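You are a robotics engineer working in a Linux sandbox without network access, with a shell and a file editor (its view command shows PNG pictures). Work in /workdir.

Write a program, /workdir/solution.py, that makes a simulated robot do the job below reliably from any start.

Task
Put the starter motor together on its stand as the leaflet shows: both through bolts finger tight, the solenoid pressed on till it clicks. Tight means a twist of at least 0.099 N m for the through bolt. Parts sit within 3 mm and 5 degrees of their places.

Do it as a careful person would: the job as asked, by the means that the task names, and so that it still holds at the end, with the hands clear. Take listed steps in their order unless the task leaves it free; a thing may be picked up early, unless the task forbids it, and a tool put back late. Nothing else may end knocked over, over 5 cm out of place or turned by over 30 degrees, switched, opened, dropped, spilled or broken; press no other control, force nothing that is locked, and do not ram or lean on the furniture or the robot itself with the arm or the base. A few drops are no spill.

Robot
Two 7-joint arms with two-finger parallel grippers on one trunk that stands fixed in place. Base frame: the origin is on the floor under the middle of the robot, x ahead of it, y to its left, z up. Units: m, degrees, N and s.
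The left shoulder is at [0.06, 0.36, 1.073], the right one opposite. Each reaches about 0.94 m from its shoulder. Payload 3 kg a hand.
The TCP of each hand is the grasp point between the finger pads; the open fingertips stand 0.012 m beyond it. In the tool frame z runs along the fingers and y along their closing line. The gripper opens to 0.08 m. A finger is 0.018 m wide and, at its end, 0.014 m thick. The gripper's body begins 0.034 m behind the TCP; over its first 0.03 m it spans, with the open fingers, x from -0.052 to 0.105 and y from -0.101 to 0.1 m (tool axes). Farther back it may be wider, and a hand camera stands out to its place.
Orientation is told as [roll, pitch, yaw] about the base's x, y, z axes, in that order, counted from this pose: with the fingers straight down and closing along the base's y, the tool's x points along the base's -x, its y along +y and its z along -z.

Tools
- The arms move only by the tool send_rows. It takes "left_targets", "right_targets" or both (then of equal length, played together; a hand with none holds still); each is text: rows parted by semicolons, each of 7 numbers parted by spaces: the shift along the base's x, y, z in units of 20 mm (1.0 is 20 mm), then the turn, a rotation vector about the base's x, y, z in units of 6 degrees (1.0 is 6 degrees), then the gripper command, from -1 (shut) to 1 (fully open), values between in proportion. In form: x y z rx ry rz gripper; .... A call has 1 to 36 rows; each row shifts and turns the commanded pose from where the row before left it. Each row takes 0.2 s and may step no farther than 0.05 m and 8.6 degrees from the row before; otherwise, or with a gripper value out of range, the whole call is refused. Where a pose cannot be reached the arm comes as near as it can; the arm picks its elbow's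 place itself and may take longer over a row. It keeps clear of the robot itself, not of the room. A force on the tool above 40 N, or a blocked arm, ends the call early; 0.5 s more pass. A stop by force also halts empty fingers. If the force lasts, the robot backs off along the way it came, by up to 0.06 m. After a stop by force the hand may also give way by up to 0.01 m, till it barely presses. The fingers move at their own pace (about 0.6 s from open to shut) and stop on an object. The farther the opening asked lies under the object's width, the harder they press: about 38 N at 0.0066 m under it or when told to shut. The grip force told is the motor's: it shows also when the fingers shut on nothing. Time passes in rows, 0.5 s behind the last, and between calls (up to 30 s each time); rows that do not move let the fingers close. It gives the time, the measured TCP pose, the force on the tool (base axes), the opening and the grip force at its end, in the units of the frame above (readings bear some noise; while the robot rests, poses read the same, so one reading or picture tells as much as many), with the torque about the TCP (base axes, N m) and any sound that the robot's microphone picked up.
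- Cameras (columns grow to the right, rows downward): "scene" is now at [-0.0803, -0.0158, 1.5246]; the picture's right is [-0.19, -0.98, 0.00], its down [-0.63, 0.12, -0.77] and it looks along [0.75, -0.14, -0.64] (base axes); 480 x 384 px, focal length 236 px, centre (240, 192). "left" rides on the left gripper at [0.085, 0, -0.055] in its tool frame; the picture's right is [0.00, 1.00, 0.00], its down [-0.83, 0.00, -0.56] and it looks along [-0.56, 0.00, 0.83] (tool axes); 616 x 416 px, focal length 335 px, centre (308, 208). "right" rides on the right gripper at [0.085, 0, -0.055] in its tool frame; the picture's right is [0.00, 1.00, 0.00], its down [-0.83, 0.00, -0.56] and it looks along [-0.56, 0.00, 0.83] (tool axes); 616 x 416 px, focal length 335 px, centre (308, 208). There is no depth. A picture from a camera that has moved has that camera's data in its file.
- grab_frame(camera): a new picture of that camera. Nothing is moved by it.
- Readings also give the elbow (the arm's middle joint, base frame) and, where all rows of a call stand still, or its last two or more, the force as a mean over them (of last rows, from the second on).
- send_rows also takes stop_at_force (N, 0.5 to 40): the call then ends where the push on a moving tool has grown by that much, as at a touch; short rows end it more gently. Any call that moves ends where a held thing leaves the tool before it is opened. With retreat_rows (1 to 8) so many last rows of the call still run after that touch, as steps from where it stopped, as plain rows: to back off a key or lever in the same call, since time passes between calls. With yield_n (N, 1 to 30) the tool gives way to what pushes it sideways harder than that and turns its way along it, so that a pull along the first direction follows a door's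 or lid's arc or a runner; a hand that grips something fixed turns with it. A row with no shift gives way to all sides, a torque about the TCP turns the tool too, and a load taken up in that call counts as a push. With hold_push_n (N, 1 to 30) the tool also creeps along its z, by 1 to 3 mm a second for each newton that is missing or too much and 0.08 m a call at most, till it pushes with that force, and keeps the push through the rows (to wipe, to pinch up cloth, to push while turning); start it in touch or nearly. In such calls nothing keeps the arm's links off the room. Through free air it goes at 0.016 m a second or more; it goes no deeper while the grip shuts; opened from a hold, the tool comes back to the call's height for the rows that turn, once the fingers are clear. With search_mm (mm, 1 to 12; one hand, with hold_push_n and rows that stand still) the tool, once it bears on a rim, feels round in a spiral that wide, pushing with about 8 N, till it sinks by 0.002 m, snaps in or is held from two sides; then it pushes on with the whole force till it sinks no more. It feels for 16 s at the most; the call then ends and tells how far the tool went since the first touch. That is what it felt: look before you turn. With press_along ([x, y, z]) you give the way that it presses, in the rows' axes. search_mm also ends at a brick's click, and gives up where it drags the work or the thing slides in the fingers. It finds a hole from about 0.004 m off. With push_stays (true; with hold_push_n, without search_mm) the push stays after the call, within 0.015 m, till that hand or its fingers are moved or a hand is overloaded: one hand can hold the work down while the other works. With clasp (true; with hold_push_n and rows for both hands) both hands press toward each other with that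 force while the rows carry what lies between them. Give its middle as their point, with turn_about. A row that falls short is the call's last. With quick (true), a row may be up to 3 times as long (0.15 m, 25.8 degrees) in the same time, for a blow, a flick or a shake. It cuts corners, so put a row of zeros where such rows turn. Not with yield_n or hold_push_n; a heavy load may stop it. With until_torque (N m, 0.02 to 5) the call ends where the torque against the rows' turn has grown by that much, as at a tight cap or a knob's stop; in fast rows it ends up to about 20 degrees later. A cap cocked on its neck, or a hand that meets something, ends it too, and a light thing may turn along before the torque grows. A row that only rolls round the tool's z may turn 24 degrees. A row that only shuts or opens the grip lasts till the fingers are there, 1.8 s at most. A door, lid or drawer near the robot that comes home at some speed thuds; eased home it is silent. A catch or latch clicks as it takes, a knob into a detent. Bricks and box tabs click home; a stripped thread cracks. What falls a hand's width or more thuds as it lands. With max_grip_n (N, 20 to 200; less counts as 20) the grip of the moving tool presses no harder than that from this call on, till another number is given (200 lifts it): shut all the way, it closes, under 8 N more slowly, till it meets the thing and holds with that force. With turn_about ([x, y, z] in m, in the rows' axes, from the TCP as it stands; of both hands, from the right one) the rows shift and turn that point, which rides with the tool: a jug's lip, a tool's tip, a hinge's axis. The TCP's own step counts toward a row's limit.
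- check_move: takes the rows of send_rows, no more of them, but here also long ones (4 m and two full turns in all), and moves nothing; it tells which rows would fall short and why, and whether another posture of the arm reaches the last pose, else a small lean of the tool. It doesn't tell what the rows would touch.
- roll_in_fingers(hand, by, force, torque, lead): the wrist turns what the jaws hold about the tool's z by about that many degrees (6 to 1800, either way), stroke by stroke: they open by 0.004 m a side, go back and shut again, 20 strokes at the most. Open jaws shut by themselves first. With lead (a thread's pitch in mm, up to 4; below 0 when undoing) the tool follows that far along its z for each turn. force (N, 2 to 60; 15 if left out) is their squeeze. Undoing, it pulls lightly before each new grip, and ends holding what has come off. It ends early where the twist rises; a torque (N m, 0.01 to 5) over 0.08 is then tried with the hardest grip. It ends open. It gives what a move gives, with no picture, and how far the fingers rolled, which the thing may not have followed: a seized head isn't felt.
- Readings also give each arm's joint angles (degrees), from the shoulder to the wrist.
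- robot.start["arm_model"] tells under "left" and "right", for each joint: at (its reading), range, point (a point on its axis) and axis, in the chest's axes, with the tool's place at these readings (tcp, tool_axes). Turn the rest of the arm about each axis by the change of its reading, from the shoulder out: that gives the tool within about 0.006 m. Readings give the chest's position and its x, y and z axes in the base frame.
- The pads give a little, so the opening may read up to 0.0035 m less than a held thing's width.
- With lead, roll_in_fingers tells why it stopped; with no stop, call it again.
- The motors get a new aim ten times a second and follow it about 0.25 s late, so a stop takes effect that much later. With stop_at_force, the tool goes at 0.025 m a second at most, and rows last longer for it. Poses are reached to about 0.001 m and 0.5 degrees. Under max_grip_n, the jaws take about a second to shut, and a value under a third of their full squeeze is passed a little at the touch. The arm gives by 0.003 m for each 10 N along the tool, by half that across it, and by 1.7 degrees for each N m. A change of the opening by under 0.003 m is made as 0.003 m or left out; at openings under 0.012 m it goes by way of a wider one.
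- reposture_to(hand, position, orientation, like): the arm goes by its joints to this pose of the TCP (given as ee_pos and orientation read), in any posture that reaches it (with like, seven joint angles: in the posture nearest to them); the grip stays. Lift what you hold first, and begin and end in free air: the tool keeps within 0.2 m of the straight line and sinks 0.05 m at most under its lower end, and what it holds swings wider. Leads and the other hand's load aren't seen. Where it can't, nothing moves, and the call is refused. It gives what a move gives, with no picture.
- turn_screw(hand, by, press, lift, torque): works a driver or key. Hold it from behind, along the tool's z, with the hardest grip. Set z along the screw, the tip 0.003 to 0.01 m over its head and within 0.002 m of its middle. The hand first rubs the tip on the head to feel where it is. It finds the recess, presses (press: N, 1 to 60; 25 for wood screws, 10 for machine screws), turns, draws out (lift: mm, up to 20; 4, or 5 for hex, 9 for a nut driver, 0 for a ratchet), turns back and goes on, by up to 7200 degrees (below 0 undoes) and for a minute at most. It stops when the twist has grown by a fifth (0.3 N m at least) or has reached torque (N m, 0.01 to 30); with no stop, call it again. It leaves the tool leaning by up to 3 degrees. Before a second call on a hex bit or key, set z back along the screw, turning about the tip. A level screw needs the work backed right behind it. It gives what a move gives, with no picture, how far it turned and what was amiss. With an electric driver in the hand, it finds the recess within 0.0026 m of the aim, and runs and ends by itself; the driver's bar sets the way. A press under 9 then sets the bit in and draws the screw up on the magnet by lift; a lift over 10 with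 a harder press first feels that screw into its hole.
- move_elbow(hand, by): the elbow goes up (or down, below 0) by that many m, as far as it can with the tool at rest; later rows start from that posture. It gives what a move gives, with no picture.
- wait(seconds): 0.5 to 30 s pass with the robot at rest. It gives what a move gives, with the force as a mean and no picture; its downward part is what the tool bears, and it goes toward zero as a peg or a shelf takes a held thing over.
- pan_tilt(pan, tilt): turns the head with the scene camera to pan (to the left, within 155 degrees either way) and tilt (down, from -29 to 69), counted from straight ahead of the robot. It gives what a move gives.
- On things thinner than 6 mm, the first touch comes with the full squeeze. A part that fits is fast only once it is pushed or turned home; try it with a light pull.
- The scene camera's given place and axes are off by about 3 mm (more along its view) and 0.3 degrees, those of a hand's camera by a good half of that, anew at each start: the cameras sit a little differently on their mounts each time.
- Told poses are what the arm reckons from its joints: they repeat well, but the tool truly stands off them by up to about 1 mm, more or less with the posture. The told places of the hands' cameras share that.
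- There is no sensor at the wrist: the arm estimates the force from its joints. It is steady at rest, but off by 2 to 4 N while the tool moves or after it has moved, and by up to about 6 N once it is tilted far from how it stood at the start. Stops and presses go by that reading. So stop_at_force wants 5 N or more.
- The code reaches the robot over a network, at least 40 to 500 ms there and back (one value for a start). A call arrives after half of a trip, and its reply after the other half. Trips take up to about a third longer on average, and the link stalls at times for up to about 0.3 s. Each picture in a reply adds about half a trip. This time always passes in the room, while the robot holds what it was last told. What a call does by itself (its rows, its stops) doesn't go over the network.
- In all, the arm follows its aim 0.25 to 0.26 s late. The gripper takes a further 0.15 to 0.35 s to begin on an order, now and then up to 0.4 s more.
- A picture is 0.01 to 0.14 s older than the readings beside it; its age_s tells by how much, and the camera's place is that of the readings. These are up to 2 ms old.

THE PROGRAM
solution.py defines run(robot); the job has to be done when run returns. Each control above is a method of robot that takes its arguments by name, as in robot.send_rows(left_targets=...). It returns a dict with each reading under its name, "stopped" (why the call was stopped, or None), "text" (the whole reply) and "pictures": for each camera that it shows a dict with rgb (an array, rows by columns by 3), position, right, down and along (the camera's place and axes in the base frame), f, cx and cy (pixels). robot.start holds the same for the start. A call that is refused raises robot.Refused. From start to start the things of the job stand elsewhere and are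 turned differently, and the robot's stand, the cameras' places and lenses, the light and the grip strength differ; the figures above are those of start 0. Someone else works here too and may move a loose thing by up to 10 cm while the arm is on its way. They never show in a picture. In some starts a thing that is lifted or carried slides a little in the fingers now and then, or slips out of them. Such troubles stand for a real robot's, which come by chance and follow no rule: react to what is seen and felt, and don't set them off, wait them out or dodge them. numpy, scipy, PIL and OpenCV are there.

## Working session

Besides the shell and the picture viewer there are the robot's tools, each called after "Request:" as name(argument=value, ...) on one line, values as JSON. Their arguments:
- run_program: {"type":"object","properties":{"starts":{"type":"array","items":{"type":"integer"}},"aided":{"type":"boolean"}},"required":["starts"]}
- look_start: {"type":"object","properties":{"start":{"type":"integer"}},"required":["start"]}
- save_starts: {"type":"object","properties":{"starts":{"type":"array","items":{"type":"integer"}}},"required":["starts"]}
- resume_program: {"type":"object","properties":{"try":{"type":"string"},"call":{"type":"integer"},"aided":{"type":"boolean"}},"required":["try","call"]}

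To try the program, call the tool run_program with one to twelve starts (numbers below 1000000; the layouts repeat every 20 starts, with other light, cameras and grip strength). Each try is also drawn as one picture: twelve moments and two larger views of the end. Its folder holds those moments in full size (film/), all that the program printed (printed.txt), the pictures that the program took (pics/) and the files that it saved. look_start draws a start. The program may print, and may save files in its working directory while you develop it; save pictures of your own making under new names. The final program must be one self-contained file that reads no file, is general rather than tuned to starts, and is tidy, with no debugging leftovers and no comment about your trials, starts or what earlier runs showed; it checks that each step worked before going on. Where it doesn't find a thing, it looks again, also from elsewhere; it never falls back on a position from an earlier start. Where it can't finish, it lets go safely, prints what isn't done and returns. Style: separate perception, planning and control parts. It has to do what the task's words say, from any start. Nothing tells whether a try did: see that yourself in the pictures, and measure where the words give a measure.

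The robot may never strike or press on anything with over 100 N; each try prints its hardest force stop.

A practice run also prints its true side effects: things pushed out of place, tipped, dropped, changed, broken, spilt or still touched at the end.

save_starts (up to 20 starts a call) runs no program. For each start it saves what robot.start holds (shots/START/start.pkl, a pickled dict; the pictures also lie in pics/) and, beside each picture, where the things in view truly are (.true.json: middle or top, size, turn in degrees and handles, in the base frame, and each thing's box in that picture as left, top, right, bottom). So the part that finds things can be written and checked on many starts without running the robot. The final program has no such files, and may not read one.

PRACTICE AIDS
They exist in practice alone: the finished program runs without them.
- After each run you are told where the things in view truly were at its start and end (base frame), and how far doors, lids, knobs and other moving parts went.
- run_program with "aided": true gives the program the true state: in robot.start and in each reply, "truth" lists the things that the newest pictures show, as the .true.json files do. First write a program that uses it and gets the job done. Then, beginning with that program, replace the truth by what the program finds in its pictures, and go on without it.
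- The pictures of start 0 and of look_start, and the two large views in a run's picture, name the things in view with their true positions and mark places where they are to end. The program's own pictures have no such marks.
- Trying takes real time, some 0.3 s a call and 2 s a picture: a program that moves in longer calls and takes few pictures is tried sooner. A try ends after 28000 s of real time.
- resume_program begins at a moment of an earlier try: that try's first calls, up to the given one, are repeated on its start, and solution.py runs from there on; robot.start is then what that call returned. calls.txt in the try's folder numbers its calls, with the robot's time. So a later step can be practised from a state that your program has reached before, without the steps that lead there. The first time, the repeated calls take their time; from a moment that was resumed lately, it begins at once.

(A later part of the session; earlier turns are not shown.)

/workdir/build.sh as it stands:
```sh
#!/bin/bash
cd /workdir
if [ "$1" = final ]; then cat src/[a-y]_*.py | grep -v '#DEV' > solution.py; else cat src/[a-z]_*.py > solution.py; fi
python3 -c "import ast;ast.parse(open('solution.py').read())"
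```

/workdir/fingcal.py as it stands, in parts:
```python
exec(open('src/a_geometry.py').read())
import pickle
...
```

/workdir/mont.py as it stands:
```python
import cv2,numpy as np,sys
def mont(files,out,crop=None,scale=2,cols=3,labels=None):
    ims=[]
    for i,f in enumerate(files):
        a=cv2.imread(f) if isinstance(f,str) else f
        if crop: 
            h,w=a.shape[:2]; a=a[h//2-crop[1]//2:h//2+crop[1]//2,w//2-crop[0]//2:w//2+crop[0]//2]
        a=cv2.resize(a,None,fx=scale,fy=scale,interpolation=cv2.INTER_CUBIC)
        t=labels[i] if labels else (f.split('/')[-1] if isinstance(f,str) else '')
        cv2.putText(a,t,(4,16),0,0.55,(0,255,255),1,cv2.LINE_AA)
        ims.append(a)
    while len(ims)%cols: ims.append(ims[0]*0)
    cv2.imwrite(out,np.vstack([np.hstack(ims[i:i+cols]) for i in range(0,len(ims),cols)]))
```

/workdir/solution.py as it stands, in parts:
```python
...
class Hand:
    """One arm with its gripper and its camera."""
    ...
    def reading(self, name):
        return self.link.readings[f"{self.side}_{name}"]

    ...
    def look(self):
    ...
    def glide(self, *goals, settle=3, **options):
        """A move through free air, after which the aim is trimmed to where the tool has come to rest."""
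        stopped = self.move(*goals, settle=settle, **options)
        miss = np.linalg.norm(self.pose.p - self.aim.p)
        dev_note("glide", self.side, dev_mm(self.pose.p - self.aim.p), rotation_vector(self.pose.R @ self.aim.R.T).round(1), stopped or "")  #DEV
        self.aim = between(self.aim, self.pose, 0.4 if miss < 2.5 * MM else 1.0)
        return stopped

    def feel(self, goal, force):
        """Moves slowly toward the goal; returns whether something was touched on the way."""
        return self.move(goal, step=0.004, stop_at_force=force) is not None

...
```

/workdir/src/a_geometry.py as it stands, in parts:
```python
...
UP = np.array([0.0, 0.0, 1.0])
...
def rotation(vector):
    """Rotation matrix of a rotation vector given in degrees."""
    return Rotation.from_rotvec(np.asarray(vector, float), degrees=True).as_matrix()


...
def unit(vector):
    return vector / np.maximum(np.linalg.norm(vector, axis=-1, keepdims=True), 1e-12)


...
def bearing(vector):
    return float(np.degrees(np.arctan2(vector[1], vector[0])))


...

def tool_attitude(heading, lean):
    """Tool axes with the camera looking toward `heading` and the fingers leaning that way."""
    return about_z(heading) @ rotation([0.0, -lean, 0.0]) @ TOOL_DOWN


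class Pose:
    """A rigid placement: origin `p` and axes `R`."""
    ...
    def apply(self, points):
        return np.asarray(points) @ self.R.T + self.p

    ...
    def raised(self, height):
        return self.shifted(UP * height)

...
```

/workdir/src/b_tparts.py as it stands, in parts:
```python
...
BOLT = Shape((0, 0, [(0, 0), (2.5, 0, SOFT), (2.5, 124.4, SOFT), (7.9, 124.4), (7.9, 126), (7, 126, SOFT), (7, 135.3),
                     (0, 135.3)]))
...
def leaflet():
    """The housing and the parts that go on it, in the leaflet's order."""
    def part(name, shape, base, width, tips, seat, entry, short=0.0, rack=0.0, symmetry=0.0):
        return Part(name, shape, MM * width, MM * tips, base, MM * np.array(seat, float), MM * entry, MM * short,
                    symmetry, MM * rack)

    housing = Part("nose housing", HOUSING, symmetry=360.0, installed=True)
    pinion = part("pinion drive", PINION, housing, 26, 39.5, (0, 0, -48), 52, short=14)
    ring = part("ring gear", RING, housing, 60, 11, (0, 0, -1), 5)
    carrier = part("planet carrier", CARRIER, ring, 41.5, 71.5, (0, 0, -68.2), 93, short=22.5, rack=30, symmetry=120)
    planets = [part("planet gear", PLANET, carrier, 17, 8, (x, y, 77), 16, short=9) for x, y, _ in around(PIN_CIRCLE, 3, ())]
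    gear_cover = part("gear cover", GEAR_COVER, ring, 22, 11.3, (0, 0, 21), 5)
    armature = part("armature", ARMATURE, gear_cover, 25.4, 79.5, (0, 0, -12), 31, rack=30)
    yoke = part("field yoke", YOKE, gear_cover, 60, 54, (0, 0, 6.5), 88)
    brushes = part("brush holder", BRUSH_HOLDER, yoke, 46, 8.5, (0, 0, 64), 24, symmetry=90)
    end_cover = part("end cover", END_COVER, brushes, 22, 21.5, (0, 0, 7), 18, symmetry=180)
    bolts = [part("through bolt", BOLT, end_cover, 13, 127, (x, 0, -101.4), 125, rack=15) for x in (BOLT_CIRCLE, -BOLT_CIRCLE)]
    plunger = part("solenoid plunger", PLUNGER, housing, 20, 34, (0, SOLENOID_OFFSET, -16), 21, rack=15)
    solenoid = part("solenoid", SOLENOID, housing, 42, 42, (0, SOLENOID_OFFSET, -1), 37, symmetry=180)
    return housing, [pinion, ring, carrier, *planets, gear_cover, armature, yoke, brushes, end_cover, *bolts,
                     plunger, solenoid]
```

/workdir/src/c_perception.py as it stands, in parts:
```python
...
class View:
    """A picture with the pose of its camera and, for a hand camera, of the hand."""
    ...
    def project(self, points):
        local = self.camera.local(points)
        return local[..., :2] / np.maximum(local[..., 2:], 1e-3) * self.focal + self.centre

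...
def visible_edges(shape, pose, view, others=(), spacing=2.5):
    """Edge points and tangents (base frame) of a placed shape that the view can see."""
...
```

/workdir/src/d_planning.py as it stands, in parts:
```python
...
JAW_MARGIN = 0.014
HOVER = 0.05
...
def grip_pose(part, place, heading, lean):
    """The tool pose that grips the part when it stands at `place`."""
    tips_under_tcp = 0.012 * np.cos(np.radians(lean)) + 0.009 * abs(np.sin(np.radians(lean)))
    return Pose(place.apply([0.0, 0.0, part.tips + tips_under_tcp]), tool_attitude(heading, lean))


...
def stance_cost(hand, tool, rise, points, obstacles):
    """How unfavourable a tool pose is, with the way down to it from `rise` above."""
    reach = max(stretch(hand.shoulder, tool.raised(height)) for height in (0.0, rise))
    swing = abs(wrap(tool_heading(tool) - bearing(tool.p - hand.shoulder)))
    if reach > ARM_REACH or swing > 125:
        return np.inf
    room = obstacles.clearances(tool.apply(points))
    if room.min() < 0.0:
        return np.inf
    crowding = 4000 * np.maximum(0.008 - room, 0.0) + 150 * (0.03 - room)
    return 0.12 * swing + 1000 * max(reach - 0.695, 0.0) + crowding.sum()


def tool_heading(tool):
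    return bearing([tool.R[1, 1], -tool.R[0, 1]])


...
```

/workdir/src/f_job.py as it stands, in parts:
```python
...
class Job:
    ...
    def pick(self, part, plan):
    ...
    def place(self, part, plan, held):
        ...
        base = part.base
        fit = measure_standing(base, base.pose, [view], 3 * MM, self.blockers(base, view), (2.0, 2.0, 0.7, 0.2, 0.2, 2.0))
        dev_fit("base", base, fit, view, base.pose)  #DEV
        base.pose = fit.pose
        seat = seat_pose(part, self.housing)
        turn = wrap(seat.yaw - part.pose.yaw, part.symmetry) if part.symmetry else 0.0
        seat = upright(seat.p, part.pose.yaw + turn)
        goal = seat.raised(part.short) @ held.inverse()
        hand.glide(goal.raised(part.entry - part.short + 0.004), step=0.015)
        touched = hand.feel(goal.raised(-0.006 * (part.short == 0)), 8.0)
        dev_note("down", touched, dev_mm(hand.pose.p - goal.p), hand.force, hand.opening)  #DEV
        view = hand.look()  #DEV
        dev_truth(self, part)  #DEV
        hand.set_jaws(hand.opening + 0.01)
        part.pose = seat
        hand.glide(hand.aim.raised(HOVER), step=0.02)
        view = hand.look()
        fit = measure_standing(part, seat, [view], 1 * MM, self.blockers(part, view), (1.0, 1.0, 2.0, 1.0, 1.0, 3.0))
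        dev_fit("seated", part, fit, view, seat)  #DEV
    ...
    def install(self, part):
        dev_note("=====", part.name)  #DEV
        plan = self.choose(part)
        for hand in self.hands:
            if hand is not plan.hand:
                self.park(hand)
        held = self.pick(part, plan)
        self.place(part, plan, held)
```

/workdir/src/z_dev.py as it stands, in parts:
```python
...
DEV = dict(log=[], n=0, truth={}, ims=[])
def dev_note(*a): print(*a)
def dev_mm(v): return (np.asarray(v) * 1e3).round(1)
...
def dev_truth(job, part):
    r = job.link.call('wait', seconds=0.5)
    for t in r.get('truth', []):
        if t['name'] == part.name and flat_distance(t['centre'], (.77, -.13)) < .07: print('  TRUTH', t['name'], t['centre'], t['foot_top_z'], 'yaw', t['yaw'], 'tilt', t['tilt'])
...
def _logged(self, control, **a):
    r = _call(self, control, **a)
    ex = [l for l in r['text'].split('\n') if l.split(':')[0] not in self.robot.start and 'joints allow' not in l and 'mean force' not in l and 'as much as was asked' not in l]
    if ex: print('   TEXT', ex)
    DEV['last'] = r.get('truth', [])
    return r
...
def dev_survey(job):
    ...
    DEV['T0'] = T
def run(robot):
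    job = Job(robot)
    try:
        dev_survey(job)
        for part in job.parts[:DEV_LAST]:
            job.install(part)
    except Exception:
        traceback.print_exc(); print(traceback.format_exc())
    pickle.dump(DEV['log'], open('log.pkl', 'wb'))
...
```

Request:
run_program(starts=[0], aided=true)

```text
start 0: the program ran to its end; ended at 327 s after 187 calls; force stops 0; side effects: none; picture: runs/012_start0/film.png
truly, at the start (base frame, m): pinion drive middle [0.632, 0.039, 0.763], turned -73.0 degrees; ring gear middle [0.625, 0.135, 0.752], turned -65.0 degrees; planet carrier middle [0.86, 0.06, 0.79], turned -90.0 degrees; planet gear middle [0.647, -0.058, 0.746], turned -114.0 degrees; planet gear middle [0.646, -0.137, 0.746], turned -81.0 degrees; gear cover middle [0.759, 0.185, 0.749], turned -62.0 degrees; armature middle [0.86, 0.14, 0.798], turned -90.0 degrees; field yoke middle [0.79, -0.313, 0.774], turned -78.0 degrees; brush holder middle [0.754, 0.044, 0.748], turned -117.0 degrees; end cover middle [0.727, -0.399, 0.755], turned -88.0 degrees; through bolt middle [0.857, -0.36, 0.812], turned -90.0 degrees; through bolt middle [0.863, -0.415, 0.812], turned -90.0 degrees; solenoid middle [0.651, -0.316, 0.777], turned -65.0 degrees
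truly, at the end (base frame, m): ring gear middle [0.77, -0.12, 0.838], turned -87.0 degrees; gear cover middle [0.77, -0.121, 0.856], turned -85.0 degrees; armature middle [0.77, -0.121, 0.889], turned -113.0 degrees; field yoke middle [0.771, -0.121, 0.887], turned -33.0 degrees; brush holder middle [0.771, -0.121, 0.925], turned -177.0 degrees; end cover middle [0.771, -0.121, 0.939], turned -90.0 degrees; solenoid plunger middle [0.86, -0.305, 0.77], turned -90.0 degrees; through bolt middle [0.857, -0.36, 0.812], turned -90.0 degrees; through bolt middle [0.863, -0.415, 0.812], turned -90.0 degrees; solenoid middle [0.651, -0.316, 0.777], turned -65.0 degrees; starter nose housing middle [0.77, -0.142, 0.79], turned -90.0 degrees; leaflet middle [1.043, 0.102, 0.873], turned -98.0 degrees
-122.2  962.8] yaw 57.2
  fit 35 base gear cover moved [ 0.2  1.2 -0.1] [ 0. -0.  0.] sup 0.78/292 at [ 770.6 -120.5  847.7] yaw 5.6
glide right [ 0.2 -0.1  0. ] [-0.1 -0.2 -0. ] 
down True [ 0.7 -0.3 -0.6] [ 0.5 -0.8 -2.1] 0.0598
  TRUTH field yoke [0.771, -0.121, 0.888] [0.853, 0.922] yaw -33.0 tilt 0
glide right [ 0.4 -0.5  0.2] [-0.1 -0.3 -0. ] 
  fit 37 seated field yoke moved [ 0.9  0.  -1.2] [ 0.1  0.2 -0. ] sup 0.82/411 at [ 771.3 -120.3  853. ] yaw 57.2
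  TRUTH field yoke [0.771, -0.121, 0.887] [0.853, 0.921] yaw -33.0 tilt 0
===== brush holder
plan right 12.0 52.5 -11 69
glide right [-0.5 -0.5 -0.2] [0.1 0.  0. ] 
  fit 38 hover brush holder moved [0.2 0.  0.4] [ 0.  -0.  -1.9] sup 0.76/563 at [754.2  44.  740.4] yaw -28.9
glide right [-0.2 -0.1  0.1] [0.2 0.1 0. ] 
grip False [ 0.5  0.1 -0.3] 0.0449 38.2 [ 2.  -0.8  0.7]
glide right [ 0.5 -0.9 -0. ] [-0.   0.  -0.3] 
  fit 39 held brush holder moved [ 0.4 -0.5 -0.1] [-0.3  0.2 -0.5] sup 0.65/599 at [ 772.2 -121.3  962.1] yaw -92.7
  fit 39 base field yoke moved [ 0.3 -0.3 -0.2] [-0. -0.  0.] sup 0.79/375 at [ 771.7 -120.7  852.8] yaw 57.2
glide right [-0.  -0.5 -0.3] [ 0.2  0.2 -0.2] 
down True [-0.   0.1  0.9] [ 0.4 -0.3  1.4] 0.0449
  TRUTH brush holder [0.771, -0.121, 0.926] [0.917, 0.934] yaw -178.0 tilt 0
glide right [ 0.5 -0.   0.2] [-0.5 -0.1  0.3] 
  fit 41 seated brush holder moved [0.2 0.1 0.5] [-0.  -0.1 -0. ] sup 0.64/557 at [ 772.  -120.6  917.3] yaw -90.1
  TRUTH brush holder [0.771, -0.121, 0.925] [0.917, 0.933] yaw -178.0 tilt 0
===== end cover
plan right 0.0 0.0 -2 17
glide right [ 0.3 -0.1 -0.1] [ 0.1 -0.1 -0.3] 
  fit 42 hover end cover moved [ 0.4  0.3 -0.2] [-0.   0.  -0.1] sup 0.81/617 at [ 727.4 -398.7  739.8] yaw 1.9
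glide right [ 0.2  0.2 -0.2] [0.1 0.1 0.2] 
grip False [ 0.6  0.5 -0.2] 0.021 37.8 [0.7 0.  1. ]
glide right [-0.1 -0.2 -0.7] [-0.2  0.2 -0. ] 
  fit 43 held end cover moved [0.  0.4 0.2] [-0.1  0.2  0. ] sup 0.57/684 at [ 771.1 -121.1  969.1] yaw -0.4
  fit 43 base brush holder moved [-0.3 -0.1 -0.1] [ 0.   0.  -0.2] sup 0.65/240 at [ 771.7 -120.8  917.2] yaw -90.3
glide right [-0.3 -0.  -0.4] [0.1 0.2 0.3] 
down True [-0.2 -0.1  0.3] [ 0.5 -0.6  1.2] 0.021
  TRUTH end cover [0.772, -0.121, 0.94] [0.924, 0.955] yaw -90.0 tilt 0
glide right [-0.4 -0.   0.1] [ 0.  -0.1 -0.1] 
  fit 45 seated end cover moved [-0.2 -0.2  0.2] [-0.1  0.1 -0.2] sup 0.79/616 at [ 771.5 -121.   924.4] yaw -0.3
  TRUTH end cover [0.771, -0.121, 0.939] [0.924, 0.954] yaw -90.0 tilt 0
```

```bash
cd /workdir; grep -v '^glide' runs/012_start0/printed.txt | head -90 | cut -c1-150
```

```text
===== pinion drive
plan right 0.0 37.5 52 48
  fit 2 hover pinion drive moved [0.  0.3 0.3] [ 0. -0. -0.] sup 0.73/398 at [632.   39.3 740.3] yaw 17.0
grip False [ 0.4 -0.4 -0.5] 0.0253 38.0 [ 0.8 -0.3  1.7]
  fit 3 held pinion drive moved [ 0.1 -0.4  0.2] [0.2 0.3 0. ] sup 0.83/416 at [ 770.  -120.7  851.8] yaw 31.7
  fit 3 base nose housing moved [0.6 0.2 0.7] [-0.1 -0.  -0.1] sup 0.79/1264 at [ 770.6 -119.8  827.7] yaw -0.1
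down False [-0.1 -0.1 -0.3] [ 0.5 -1.5  0.5] 0.0253
  TRUTH pinion drive [0.77, -0.12, 0.816] [0.793, 0.839] yaw -58.0 tilt 0
  fit 5 seated pinion drive moved [-0.5 -0.9  0.3] [ 0.1 -0.   0. ] sup 0.60/239 at [ 770.1 -120.7  780.1] yaw 31.7
  TRUTH pinion drive [0.77, -0.12, 0.801] [0.778, 0.824] yaw -58.0 tilt 0
===== ring gear
plan right 0.0 37.5 15 30
  fit 6 hover ring gear moved [0.5 0.1 1.4] [ 0. -0. -0.] sup 0.86/375 at [625.5 135.1 741.4] yaw 25.0
grip False [-0.3 -0.2 -0.6] 0.059 37.8 [ 1.5 -1.4  1.2]
  fit 7 held ring gear moved [-0.1  0.  -0.6] [0.  0.2 0. ] sup 0.71/347 at [ 770.3 -120.   871.5] yaw 2.6
  fit 7 base nose housing moved [-0.5  0.2 -0.2] [-0.  -0.1  0. ] sup 0.79/1131 at [ 770.1 -119.6  827.5] yaw -0.1
down True [ 0.5 -0.4  0.2] [-0.4 -0.7  1.8] 0.059
  TRUTH ring gear [0.771, -0.12, 0.838] [0.826, 0.851] yaw -87.0 tilt 0
  fit 9 seated ring gear moved [0.5 0.  0.5] [ 0.  -0.1 -0. ] sup 0.76/374 at [ 770.6 -119.6  827.1] yaw 2.6
  TRUTH ring gear [0.771, -0.12, 0.838] [0.826, 0.851] yaw -87.0 tilt 0
===== planet carrier
plan left 26.0 -37.5 -38 78
  fit 10 hover planet carrier moved [ 0.5 -1.   0.6] [ 0.  -0.1  0.4] sup 0.74/322 at [860.7  59.  745.6] yaw 0.4
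grip False [-0.4 -0.2 -0. ] 0.0406 37.9 [ 1.6 -1.5  0.4]
  fit 11 held planet carrier moved [-0.2 -0.2  0.1] [ 0.3 -0.3  0. ] sup 0.68/407 at [ 770.6 -119.2  871.7] yaw -0.1
  fit 11 base ring gear moved [-0.3 -0.7  0. ] [-0.  -0.1 -0. ] sup 0.80/278 at [ 770.3 -120.4  827.1] yaw 2.6
down False [ 0.1 -0.5  0.7] [ 1.4 -1.3  1.3] 0.0406
  TRUTH planet carrier [0.77, -0.12, 0.827] [0.782, 0.872] yaw -90.0 tilt 0
  fit 13 seated planet carrier moved [-0.3 -0.5  0.6] [-0.1 -0.1 -0.1] sup 0.62/108 at [ 770.2 -120.9  759.5] yaw -0.1
  TRUTH planet carrier [0.77, -0.12, 0.804] [0.759, 0.85] yaw -90.0 tilt 0
===== planet gear
plan right 0.0 7.5 8 62
  fit 14 hover planet gear moved [ 0.6 -0.1  0. ] [-0. -0.  0.] sup 0.61/104 at [647.6 -58.1 740. ] yaw -24.0
grip False [0.3 0.8 0.1] 0.0152 38.2 [-0.7 -0.6  2.2]
  fit 15 held planet gear moved [-0.1  0.7  0. ] [ 0.1 -0.1 -0.1] sup 0.54/96 at [ 784.2 -120.9  890.3] yaw -24.1
  fit 15 base planet carrier moved [ 1.   0.8 -0. ] [ 0.   0.  -0.2] sup 0.68/122 at [ 771.2 -120.1  759.5] yaw -0.3
down False [ 0.4  0.5 -0.1] [ 0.1 -0.1  0.9] 0.0152
  TRUTH planet gear [0.785, -0.12, 0.852] [0.845, 0.858] yaw -114.0 tilt 0
  fit 17 seated planet gear moved [-0.7 -0.1  0.1] [ 0.2 -0.1 -0. ] sup 0.48/91 at [ 784.7 -120.1  836.6] yaw -24.1
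  TRUTH planet gear [0.785, -0.121, 0.842] [0.836, 0.849] yaw -116.0 tilt 0
===== planet gear
plan right 0.0 7.5 -52 78
  fit 18 hover planet gear moved [ 0.7  0.1 -0. ] [ 0. -0.  0.] sup 0.59/104 at [ 646.7 -136.9  740. ] yaw 9.0
grip False [ 0.6  0.1 -0.6] 0.0154 38.1 [ 0.6 -0.4  2.6]
  fit 19 held planet gear moved [ 0.1 -0.1  0.3] [-0.2 -0.2 -0. ] sup 0.56/92 at [ 764.1 -106.7  891. ] yaw -51.1
  fit 19 base planet carrier moved [-0.6 -0.2  0.1] [ 0.  -0.  -0.6] sup 0.65/71 at [ 770.6 -120.3  759.6] yaw -0.9
down False [-0.1 -0.5  0.1] [ 1.8 -1.2  0.1] 0.0154
  TRUTH planet gear [0.784, -0.121, 0.842] [0.836, 0.849] yaw -115.0 tilt 0
  TRUTH planet gear [0.763, -0.108, 0.852] [0.845, 0.859] yaw -141.0 tilt 0
  fit 21 seated planet gear moved [-0.5 -0.1  0. ] [-0.2 -0.1 -0. ] sup 0.59/57 at [ 763.2 -107.8  836.7] yaw -51.1
  TRUTH planet gear [0.784, -0.121, 0.842] [0.836, 0.849] yaw -115.0 tilt 0
  TRUTH planet gear [0.763, -0.108, 0.842] [0.836, 0.849] yaw -141.0 tilt 0
===== planet gear
plan right 17.0 22.5 45 86
  fit 22 hover planet gear moved [1.1 0.8 0. ] [ 0.  0. -0.] sup 0.57/119 at [ 593.1 -171.2  740. ] yaw 27.0
grip False [ 0.1 -0.  -0.4] 0.0152 37.2 [-0.5  0.3  2.1]
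  fit 23 held planet gear moved [-0.2 -0.2  0.3] [-0.2  0.3 -0. ] sup 0.67/107 at [ 762.8 -132.9  891.1] yaw 49.3
  fit 23 base planet carrier moved [-0.   0.1 -0.1] [-0.  -0.   0.2] sup 0.67/38 at [ 770.6 -120.2  759.6] yaw -0.8
down False [ 0.4 -0.5  0. ] [-0.7 -0.2  1.8] 0.0152
  TRUTH planet gear [0.784, -0.121, 0.842] [0.836, 0.849] yaw -115.0 tilt 0
  TRUTH planet gear [0.763, -0.108, 0.842] [0.836, 0.849] yaw -140.0 tilt 0
  TRUTH planet gear [0.763, -0.133, 0.852] [0.845, 0.859] yaw -37.0 tilt 1
  fit 25 seated planet gear moved [ 0.5 -0.   0.1] [ 0.1 -0.1 -0. ] sup 0.56/61 at [ 763.7 -132.3  836.7] yaw 49.3
  TRUTH planet gear [0.784, -0.121, 0.842] [0.836, 0.849] yaw -115.0 tilt 0
  TRUTH planet gear [0.763, -0.108, 0.842] [0.836, 0.849] yaw -140.0 tilt 0
  TRUTH planet gear [0.763, -0.133, 0.842] [0.836, 0.849] yaw -37.0 tilt 0
===== gear cover
plan left 26.0 -15.0 -38 61
  fit 26 hover gear cover moved [ 0.8 -0.6  1.5] [ 0. -0. -0.] sup 0.74/1006 at [759.8 184.4 741.5] yaw 28.0
grip False [ 0.1  0.2 -0.8] 0.0214 38.0 [ 1.4 -1.3 -0.6]
  fit 27 held gear cover moved [ 0.2 -0.1 -0.1] [0.1 0.1 0. ] sup 0.58/726 at [ 769.7 -121.1  893.8] yaw 5.6
  fit 27 base ring gear moved [ 0.1 -0.5 -0.3] [-0.  0. -0.] sup 0.67/249 at [ 770.4 -120.9  826.9] yaw 2.6
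down True [-0.1 -0.3  0.2] [1.4 0.8 1. ] 0.0214
  TRUTH gear cover [0.77, -0.121, 0.856] [0.846, 0.866] yaw -85.0 tilt 0
  fit 29 seated gear cover moved [-0.2 -0.3  0.3] [-0.1 -0.3  0. ] sup 0.74/1017 at [ 770.1 -121.2  848.2] yaw 5.6
  TRUTH gear cover [0.77, -0.121, 0.856] [0.847, 0.866] yaw -85.0 tilt 0
===== armature
plan left 26.0 -15.0 -38 26
  fit 30 hover armature moved [ 0.9 -1.1  1. ] [0.3 0.4 0. ] sup 0.58/389 at [860.5 139.3 746. ] yaw 0.0
grip False [-0.2 -0.   0.3] 0.0254 38.1 [ 1.5 -0.7  0.5]
  fit 31 held armature moved [-0.4  0.1  0.8] [-0.3 -0.5 -0. ] sup 0.61/463 at [ 769.8 -121.1  887.8] yaw -22.7
  fit 31 base gear cover moved [ 0.3 -0.4 -0.3] [-0.  0. -0.] sup 0.82/613 at [ 770.4 -121.6  847.9] yaw 5.6
down True [-0.1 -0.3  2.4] [ 0.3 -0.2 -2.5] 0.0254
  TRUTH armature [0.77, -0.121, 0.89] [0.836, 0.943] yaw -113.0 tilt 0
  fit 33 seated armature moved [ 0.  -0.2  2.3] [-0.  -0.2  0. ] sup 0.62/387 at [ 770.7 -121.9  838.2] yaw -22.7
  TRUTH armature [0.77, -0.121, 0.889] [0.836, 0.942] yaw -113.0 tilt 0
===== field yoke
plan right 0.0 -30.0 15 15
  fit 34 hover field yoke moved [ 0.6  0.3 -0.4] [ 0. -0.  0.] sup 0.77/407 at [ 790.6 -312.7  739.6] yaw 12.0
grip False [ 0.4 -0.4 -0.7] 0.0598 37.9 [ 0.1 -0.1  1.5]
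```

View /workdir/runs/012_start0/film.png

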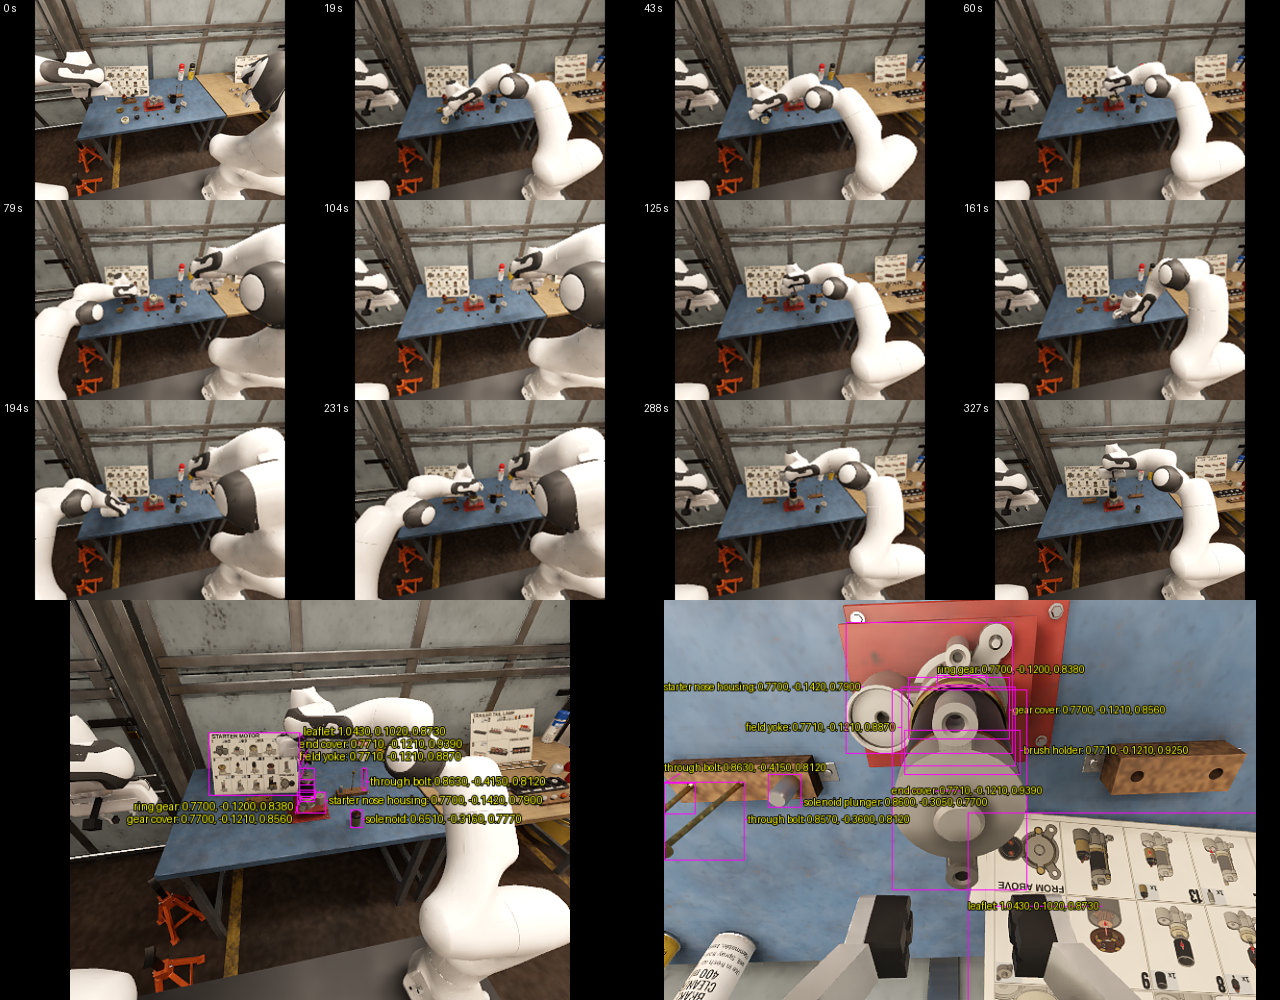

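```bash
cd /workdir; tail -5 runs/012_start0/calls.txt | cut -c1-200; ls runs/012_start0
python3 - <<'E'
s=open('src/d_planning.py').read()
s=s.replace('''    return Pose(place.apply([0.0, 0.0, part.tips + tips_under_tcp]), tool_attitude(heading, lean))
''','''    return Pose(place.apply([0.0, 0.0, part.tips + tips_under_tcp]), tipping(place.R[:, 2]) @ tool_attitude(heading, lean))
''')
s=s.replace("return 0.12 * swing +","return 0.004 * swing ** 2 +")
open('src/d_planning.py','w').write(s)
s=open('src/a_geometry.py').read()
s=s.replace('''def tool_attitude(''','''def tipping(axis):
    """The smallest rotation that takes the vertical to `axis`."""
    axis = unit(np.asarray(axis, float))
    return rotation(unit(np.cross(UP, axis)) * np.degrees(np.arccos(np.clip(axis[2], -1.0, 1.0))))


def tool_attitude(''')
open('src/a_geometry.py','w').write(s)
s=open('src/b_tparts.py').read()
s=s.replace("(0, 0, -12), 31","(0, 0, -9.7), 29").replace("(0, 0, 6.5), 88","(0, 0, 5.3), 90").replace("(0, 0, 64), 24","(0, 0, 64.4), 26")
open('src/b_tparts.py','w').write(s)
s=open('src/z_dev.py').read()
a=s.index('def run(robot):')
s=s[:a]+'''class Counted:
    def __init__(self, robot): self._r = robot; self.start = robot.start; self.Refused = robot.Refused
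    def __getattr__(self, name):
        def f(**a):
            DEV['n'] += 1
            return getattr(self._r, name)(**a)
        return f
def dev_snap(job):
    P = lambda p: None if p is None else (p.p, p.R)
    DEV.setdefault('snaps', {})[DEV['n']] = dict(parts=[(P(p.pose), p.installed) for p in (job.housing, *job.parts)], racks=list(job.racks),
        hands=[(P(h.aim), h.jaws, list(h.mounts), list(h.camera_offsets)) for h in job.hands], start={k: v for k, v in job.link.robot.start.items() if k != 'truth'} if 0 else None)
    print('SNAP at call', DEV['n'])
def dev_resume(robot):
    import base64
    S, call, model = pickle.loads(base64.b64decode(DEV_RESUME))
    robot.start = dict(robot.start, arm_model=model); robot.start['pictures'] = dict.fromkeys(('left', 'right'))
    told = Hand.told_tool; Hand.told_tool = lambda *a: None
    job = Job(robot); Hand.told_tool = told
    for p, (pose, inst) in zip((job.housing, *job.parts), S['parts']): p.pose, p.installed = pose and Pose(*pose), inst
    job.racks = S['racks']
    for h, (aim, jaws, mounts, offs) in zip(job.hands, S['hands']): h.aim, h.jaws, h.mounts, h.camera_offsets = Pose(*aim), jaws, mounts, offs
    DEV['n'] = call
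    return job
DEV_RESUME = None
def run(robot):
    robot = Counted(robot)
    try:
        if DEV_RESUME: job = dev_resume(robot)
        else:
            job = Job(robot); dev_survey(job)
        for part in job.parts[:DEV_LAST]:
            if not part.installed:
                dev_snap(job); job.install(part)
        dev_snap(job)
    except Exception:
        print(traceback.format_exc())
    pickle.dump(DEV['log'], open('log.pkl', 'wb')); pickle.dump(DEV['snaps'], open('snaps.pkl', 'wb'))
    print('\\n' * 1, 'END', '.' * 10)
DEV_LAST = 15
'''
s=s.replace("def dev_note(*a): print(*a)","_out = open('out.txt', 'w')\n_print = print\ndef print(*a): _print(*a, file=_out, flush=True)\ndef dev_note(*a): print(*a)")
open('src/z_dev.py','w').write(s)
E
cat > resume.py <<'E'
import sys,pickle,base64,glob
run,call=sys.argv[1],int(sys.argv[2])
S=pickle.load(open(glob.glob(f'runs/{run}*/snaps.pkl')[0],'rb'))[call]
m=pickle.load(open('shots/0/start.pkl','rb'))['arm_model']
open('solution.py','a').write('\nDEV_RESUME=%r\n'%base64.b64encode(pickle.dumps((S,call,m))))
E
python3 - <<'E'
s=open('/workdir/src/f_job.py').read()
s=s.replace('''        held = self.pick(part, plan)
        self.place(part, plan, held)
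''','''        held = self.pick(part, plan)
        self.place(part, plan, held)
        if part.shape is BOLT:
            dev_snap(self)  #DEV
            self.tighten(part, plan.hand)

    def tighten(self, part, hand):
        heading = bearing(part.pose.p - hand.shoulder)
        grip = grip_pose(part, part.pose, heading, 0.0)
        hand.jaws = part.width + JAW_MARGIN
        hand.glide(grip.raised(0.03))
        touched = hand.feel(grip, 8.0)
        dev_note("regrip", touched, dev_mm(hand.pose.p - grip.p), hand.reading("joint angles"))  #DEV
        for _ in range(4):
            r = self.link.call("roll_in_fingers", hand=hand.side, by=1800, force=15, torque=0.15, lead=0.8)
            dev_note("rolled", r["stopped"], r["time_s"], dev_mm(hand.pose.p - grip.p), tool_heading(hand.pose), hand.opening, hand.force)  #DEV
            hand.look()  #DEV
            dev_truth(self, part)  #DEV
            if r["stopped"]:
                break
        hand.aim, hand.jaws = hand.pose, hand.opening
        hand.glide(hand.aim.raised(HOVER))
''')
s=s.replace('''        hand.glide(goal.raised(part.entry - part.short + 0.004), step=0.015)
''','''        hand.glide(goal.raised(part.entry - part.short + 0.004), step=0.015)
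        if part.shape is BOLT: hand.look()  #DEV
''')
open('/workdir/src/f_job.py','w').write(s)
E
./build.sh
```

```text
183 321.8 s wait
184 323.1 s send_rows
185 325.2 s send_rows
186 325.5 s grab_frame
187 326.8 s wait
calls.txt
film
film.png
log.pkl
pics
printed.txt
solution.py
```

Request:
run_program(starts=[1], aided=true)

```text
start 1: the program ran to its end; ended at 443 s after 269 calls; force stops 1, the hardest at 65 N; side effects: none; picture: runs/013_start1/film.png
truly, at the start (base frame, m): pinion drive middle [0.601, 0.001, 0.763], turned -85.0 degrees; ring gear middle [0.617, 0.12, 0.752], turned -104.0 degrees; planet carrier middle [0.86, 0.06, 0.79], turned -90.0 degrees; planet gear middle [0.684, -0.182, 0.746], turned -69.0 degrees; planet gear middle [0.713, 0.003, 0.746], turned -109.0 degrees; planet gear middle [0.625, -0.086, 0.746], turned -107.0 degrees; gear cover middle [0.74, 0.162, 0.749], turned -97.0 degrees; armature middle [0.86, 0.14, 0.798], turned -90.0 degrees; field yoke middle [0.707, -0.296, 0.774], turned -115.0 degrees; brush holder middle [0.778, 0.04, 0.748], turned -95.0 degrees; end cover middle [0.715, -0.404, 0.755], turned -107.0 degrees; solenoid plunger middle [0.86, -0.305, 0.77], turned -90.0 degrees; through bolt middle [0.857, -0.36, 0.812], turned -90.0 degrees; through bolt middle [0.863, -0.415, 0.812], turned -90.0 degrees; solenoid middle [0.579, -0.297, 0.777], turned -77.0 degrees; starter nose housing middle [0.77, -0.142, 0.79], turned -90.0 degrees
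truly, at the end (base frame, m): ring gear middle [0.771, -0.119, 0.838], turned -127.0 degrees; gear cover middle [0.771, -0.119, 0.856], turned -111.0 degrees; armature middle [0.771, -0.119, 0.889], turned -114.0 degrees; field yoke middle [0.771, -0.119, 0.887], turned -99.0 degrees; brush holder middle [0.771, -0.118, 0.925], turned -91.0 degrees; end cover middle [0.892, -0.169, 0.762], turned -138.0 degrees; solenoid plunger middle [0.771, -0.177, 0.835], turned 0.0 degrees; through bolt middle [0.891, -0.133, 0.793], turned -140.0 degrees; through bolt middle [0.736, -0.127, 0.885], turned -83.0 degrees; solenoid middle [0.771, -0.178, 0.864], turned -91.0 degrees; starter nose housing middle [0.77, -0.142, 0.79], turned -90.0 degrees; leaflet middle [1.009, 0.089, 0.873], turned -90.0 degrees
```

```bash
cd /workdir; grep -n 'TEXT\|SNAP' runs/013_start1/out.txt | head -20 | cut -c1-250;  awk '/===== end cover/{f=1} f' runs/013_start1/out.txt | cut -c1-260 | head -70
```

```text
3:SNAP at call 6
20:SNAP at call 23
36:SNAP at call 39
53:SNAP at call 56
59:   TEXT ['stops so far: 1, the hardest at 65 N', 'stopped in row 3 (right hand): the force on the tool passed its limit at 65 N (the readings are from after the stop); the commanded pose is now the measured one']
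61:   TEXT ['stops so far: 1, the hardest at 65 N']
62:   TEXT ['stops so far: 1, the hardest at 65 N']
64:   TEXT ['stops so far: 1, the hardest at 65 N']
65:   TEXT ['stops so far: 1, the hardest at 65 N']
69:   TEXT ['stops so far: 1, the hardest at 65 N']
71:   TEXT ['stops so far: 1, the hardest at 65 N']
73:   TEXT ['stops so far: 1, the hardest at 65 N']
75:   TEXT ['stops so far: 1, the hardest at 65 N']
76:   TEXT ['stops so far: 1, the hardest at 65 N']
79:   TEXT ['stops so far: 1, the hardest at 65 N']
81:SNAP at call 73
84:   TEXT ['stops so far: 1, the hardest at 65 N']
86:   TEXT ['stops so far: 1, the hardest at 65 N']
89:   TEXT ['stops so far: 1, the hardest at 65 N']
91:   TEXT ['stops so far: 1, the hardest at 65 N']
===== end cover
plan right 0.0 0.0 17 14
   TEXT ['stops so far: 1, the hardest at 65 N']
glide left [ 0.1 -1.4 -0.6] [ 0.1  0.2 -0.2] 
   TEXT ['stops so far: 1, the hardest at 65 N']
glide right [0.2 0.3 0.1] [0.1 0.2 0.1] 
  fit 42 hover end cover moved [ 0.8 -0.2 -0.3] [ 0. -0. -0.] sup 0.85/602 at [ 715.8 -404.2  739.7] yaw -17.0
   TEXT ['stops so far: 1, the hardest at 65 N']
glide right [-0.2 -0.5 -0.1] [ 0.1 -0.2  0.2] 
   TEXT ['stops so far: 1, the hardest at 65 N']
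   TEXT ['stops so far: 1, the hardest at 65 N']
grip False [-0.2  0.1  0.3] 0.0207 42.3 [-2.2  1.8  0. ]
   TEXT ['stops so far: 1, the hardest at 65 N']
   TEXT ['stops so far: 1, the hardest at 65 N']
glide right [-0.2 -0.1 -0.3] [ 0.1  0.  -0.1] 
  fit 43 held end cover moved [-0.3 -0.2  0.1] [-0.2  0.1 -0. ] sup 0.58/597 at [ 771.3 -119.5  967.6] yaw -0.3
  fit 43 base brush holder moved [1.2 0.8 0.5] [-0.   0.   0.5] sup 0.71/213 at [ 772.8 -118.4  916.8] yaw -0.5
   TEXT ['stops so far: 1, the hardest at 65 N']
glide right [ 0.2 -0.1  0. ] [-0.   0.2  0. ] 
   TEXT ['stops so far: 1, the hardest at 65 N']
down True [ 0.5 -0.1  0.4] [-3.   1.5  1.3] 0.0207
   TEXT ['stops so far: 1, the hardest at 65 N']
  TRUTH end cover [0.773, -0.118, 0.94] [0.924, 0.955] yaw -90.0 tilt 0
   TEXT ['stops so far: 1, the hardest at 65 N']
   TEXT ['stops so far: 1, the hardest at 65 N']
glide right [0.1 0.1 0.2] [-0.1  0.1  0. ] 
  fit 45 seated end cover moved [-0.8 -0.1  0.3] [ 0.1 -0.1  0.1] sup 0.82/607 at [ 772.  -118.5  924.1] yaw 0.2
   TEXT ['stops so far: 1, the hardest at 65 N']
  TRUTH end cover [0.771, -0.119, 0.939] [0.924, 0.954] yaw -90.0 tilt 0
SNAP at call 191
===== through bolt
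plan right 17.0 0.0 0 45
   TEXT ['stops so far: 1, the hardest at 65 N']
glide right [ 0.4  0.1 -0. ] [-0.2 -0.1  0.1] 
  fit 46 hover through bolt moved [0.5 0.5 0. ] [0.1 1.4 0. ] sup 0.73/158 at [ 858.8 -359.4  745. ] yaw 0.0
   TEXT ['stops so far: 1, the hardest at 65 N']
glide right [-0.1  0.3  0.4] [-0.1  0.  -0.3] 
   TEXT ['stops so far: 1, the hardest at 65 N']
   TEXT ['stops so far: 1, the hardest at 65 N']
grip False [0.8 0.5 0.2] 0.012 41.2 [-1.6  1.4  2.6]
   TEXT ['stops so far: 1, the hardest at 65 N']
   TEXT ['stops so far: 1, the hardest at 65 N']
glide right [0.2 0.5 0.3] [ 0.2 -0.1 -0.1] 
  fit 47 held through bolt moved [-1.7  0.6 -1.1] [ 0.3  0.8 -0.1] sup 0.84/179 at [ 810.1 -116.5  966.6] yaw -0.4
  fit 47 base end cover moved [ 0.2 -0.2 -0. ] [ 0.  0. -0.] sup 0.83/143 at [ 772.3 -118.7  924.1] yaw 0.1
   TEXT ['stops so far: 1, the hardest at 65 N']
glide right [ 0.3 -0.3  0.1] [ 0.2 -0.1  0. ] 
   TEXT ['stops so far: 1, the hardest at 65 N']
down True [  0.    0.4 110.4] [-1.9  0.1  1.5] 0.012
   TEXT ['stops so far: 1, the hardest at 65 N']
  TRUTH through bolt [0.816, -0.118, 1.0] [0.932, 1.068] yaw -90.0 tilt 2
   TEXT ['stops so far: 1, the hardest at 65 N']
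   TEXT ['stops so far: 1, the hardest at 65 N']
glide right [-0.1  0.3 -0.5] [ 0.1 -0.1 -0. ] 
  fit 50 seated through bolt moved [1.3 0.1 0. ] [-0.1 -0.1 -0. ] sup 0.35/48 at [ 814.7 -118.4  822.7] yaw -0.4
   TEXT ['stops so far: 1, the hardest at 65 N']
  TRUTH through bolt [0.818, -0.118, 0.923] [0.856, 0.991] yaw -104.0 tilt 14
SNAP at call 208
   TEXT ['stops so far: 1, the hardest at 65 N']
glide right [-0.1  0.3  0.2] [-0.  -0.1 -0.1] 
   TEXT ['stops so far: 1, the hardest at 65 N']
regrip False [-0.2  0.1 -0.6] [10.0, 58.9, 17.6, 44.6, -15.6, 78.1, 4.9]
   TEXT ['stops so far: 1, the hardest at 65 N', 'fingers rolled: 0.0', 'strokes: 0']
rolled the jaws are shut, and hold nothing 350.9 [-0.1  0.  -0.3] 17.69965093290907 0.0 [-2.4  0.9  0.2]
   TEXT ['stops so far: 1, the hardest at 65 N']
  TRUTH through bolt [0.829, -0.129, 0.918] [0.854, 0.982] yaw -111.0 tilt 28
   TEXT ['stops so far: 1, the hardest at 65 N']
glide right [0.2 0.2 0. ] [0. 0. 0.] 
SNAP at call 214
===== through bolt
```

```bash
cd /workdir; grep -v "stops so far: 1, the hardest at 65 N'\]" runs/013_start1/out.txt > /tmp/o.txt; sed -n 53,64p /tmp/o.txt | cut -c1-200; awk '/===== solenoid plunger/{f=1} f' /tmp/o.txt | grep -v ^glide | cut -c1-200
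sed -i "s/and 'as much as was asked' not in l\]/and 'as much as was asked' not in l and 'stops so far' not in l]/" src/z_dev.py
cat > show.py <<'E'
exec(open('/workdir/dev.py').read())
SH={p.name:p.shape for p in [leaflet()[0]]+leaflet()[1]}
def load(run):
    log=pickle.load(open(glob.glob(f'/workdir/runs/{run}*/log.pkl')[0],'rb'))
    return log
def mkview(e): return View(e['pic'],Pose(*e['cam']),Pose(*e['tool']),e['opening'])
def draw(e,scale=1.3,fits=True):
    v=mkview(e); im=cv2.resize((255*(v.rgb/255)**0.8).astype('u1')[...,::-1].copy(),None,fx=scale,fy=scale,interpolation=cv2.INTER_CUBIC)
    for f in e['fits'] if fits else ():
        P,_=visible_edges(SH[f['name']],Pose(*f['pose']),v,(),spacing=5)
        for u in (v.project(P)+.5)*scale-.5: cv2.circle(im,tuple((u*16).astype(int).tolist()),12,(0,255,0),-1,cv2.LINE_AA,4)
    return im[::-1,::-1].copy()
if __name__=='__main__':
    log=load(sys.argv[1]); ids=[int(a) for a in sys.argv[2].split(',')]; sc=float(sys.argv[3]) if len(sys.argv)>3 else 1.2
    w=int(sys.argv[4]) if len(sys.argv)>4 else 616
    ims=[draw(log[i],sc,'-n' not in sys.argv) for i in ids]; ims=[a[:,int((616-w)/2*sc):int((616-w)/2*sc)+int(w*sc)] for a in ims]
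    mont(ims,'v/a.png',None,1,min(len(ids),max(1,int(1600/(w*sc)))),[str(i) for i in ids])
E
python3 show.py 013 14,46,47,48 1.9 200
```

```text
SNAP at call 56
===== planet gear
plan right 22.0 -15.0 15 125
glide left [-0.7  0.7 -0.5] [-0. -0. -0.] 
glide right [-0.3  0.   0.4] [ 0.1 -0.1  0.1] 
  fit 14 hover planet gear moved [1.2 0.1 0.2] [ 0. -0. -0.] sup 0.68/118 at [ 685.2 -181.9  740.2] yaw 21.0
   TEXT ['stops so far: 1, the hardest at 65 N', 'stopped in row 3 (right hand): the force on the tool passed its limit at 65 N (the readings are from after the stop); the commanded pose is now the me
glide right [0. 0. 0.] [0. 0. 0.] stopped in row 3 (right hand): the force on the tool passed its limit at 65 N (the readings are from after the stop); the commanded pose is now the measured one
grip False [-0.5  0.7 -0.7] 0.0152 42.2 [-1.3  1.9  2.6]
glide right [-0.1  0.1 -0.4] [ 0.2  0.1 -0. ] 
  fit 15 held planet gear moved [-0.4  0.4  0.3] [0.  0.5 0.1] sup 0.68/106 at [ 784.9 -119.1  889.5] yaw 51.0
  fit 15 base planet carrier moved [2.5 1.  0.4] [ 0.  -0.   0.2] sup 0.54/101 at [ 773.  -118.6  758.3] yaw 0.7
===== solenoid plunger
plan right 17.0 -7.5 82 60
  fit 58 hover solenoid plunger moved [1.7 0.  0.2] [-0.1 -0.1  0. ] sup 0.67/158 at [ 861.8 -305.   745.2] yaw 0.0
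grip False [-0.1 -0.4  0.8] 0.019 41.9 [-1.4  0.7  1.9]
  fit 59 held solenoid plunger moved [ 0.3 -0.2  0.6] [-0.3  0.1 -0. ] sup 0.59/168 at [ 771.5 -178.4  856.9] yaw 90.1
  fit 59 base nose housing moved [0.  0.2 0.4] [0.  0.1 0.1] sup 0.81/775 at [ 771.  -119.6  828.2] yaw 0.1
down True [0.5 0.1 8.2] [-2.7  1.1  0.5] 0.019
  TRUTH solenoid plunger [0.771, -0.179, 0.845] [0.819, 0.87] yaw 0.0 tilt 1
  fit 61 seated solenoid plunger moved [-0.2  0.5 -1. ] [-0.8  0.1  0. ] sup 0.67/124 at [ 770.9 -177.4  811.1] yaw 90.1
  TRUTH solenoid plunger [0.771, -0.177, 0.835] [0.81, 0.86] yaw 0.0 tilt 0
SNAP at call 253
===== solenoid
plan right 17.0 82.5 70 78
  fit 62 hover solenoid moved [0.8 0.4 0. ] [ 0.  -0.   0.1] sup 0.70/490 at [ 579.8 -296.6  740. ] yaw 13.1
grip False [ 0.3  0.4 -0.5] 0.0433 42.3 [-2.7  0.6 -0.1]
  fit 63 held solenoid moved [ 0.1 -0.3 -0.5] [ 0.2  0.4 -0.1] sup 0.66/525 at [ 770.7 -177.2  883.7] yaw 0.0
  fit 63 base nose housing moved [ 0.1  0.4 -0.1] [-0.  0. -0.] sup 0.79/422 at [ 771.1 -119.2  828.1] yaw 0.1
down True [0.6 0.3 0.4] [-3.1  0.6 -1.2] 0.0433
  TRUTH solenoid [0.771, -0.177, 0.865] [0.827, 0.902] yaw -91.0 tilt 1
  fit 65 seated solenoid moved [-0.1 -1.   0.1] [-0.3 -0.1  0.8] sup 0.70/441 at [ 771.2 -178.3  827.1] yaw 0.9
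  TRUTH solenoid [0.771, -0.178, 0.864] [0.827, 0.901] yaw -91.0 tilt 0
SNAP at call 269

 END ..........
```

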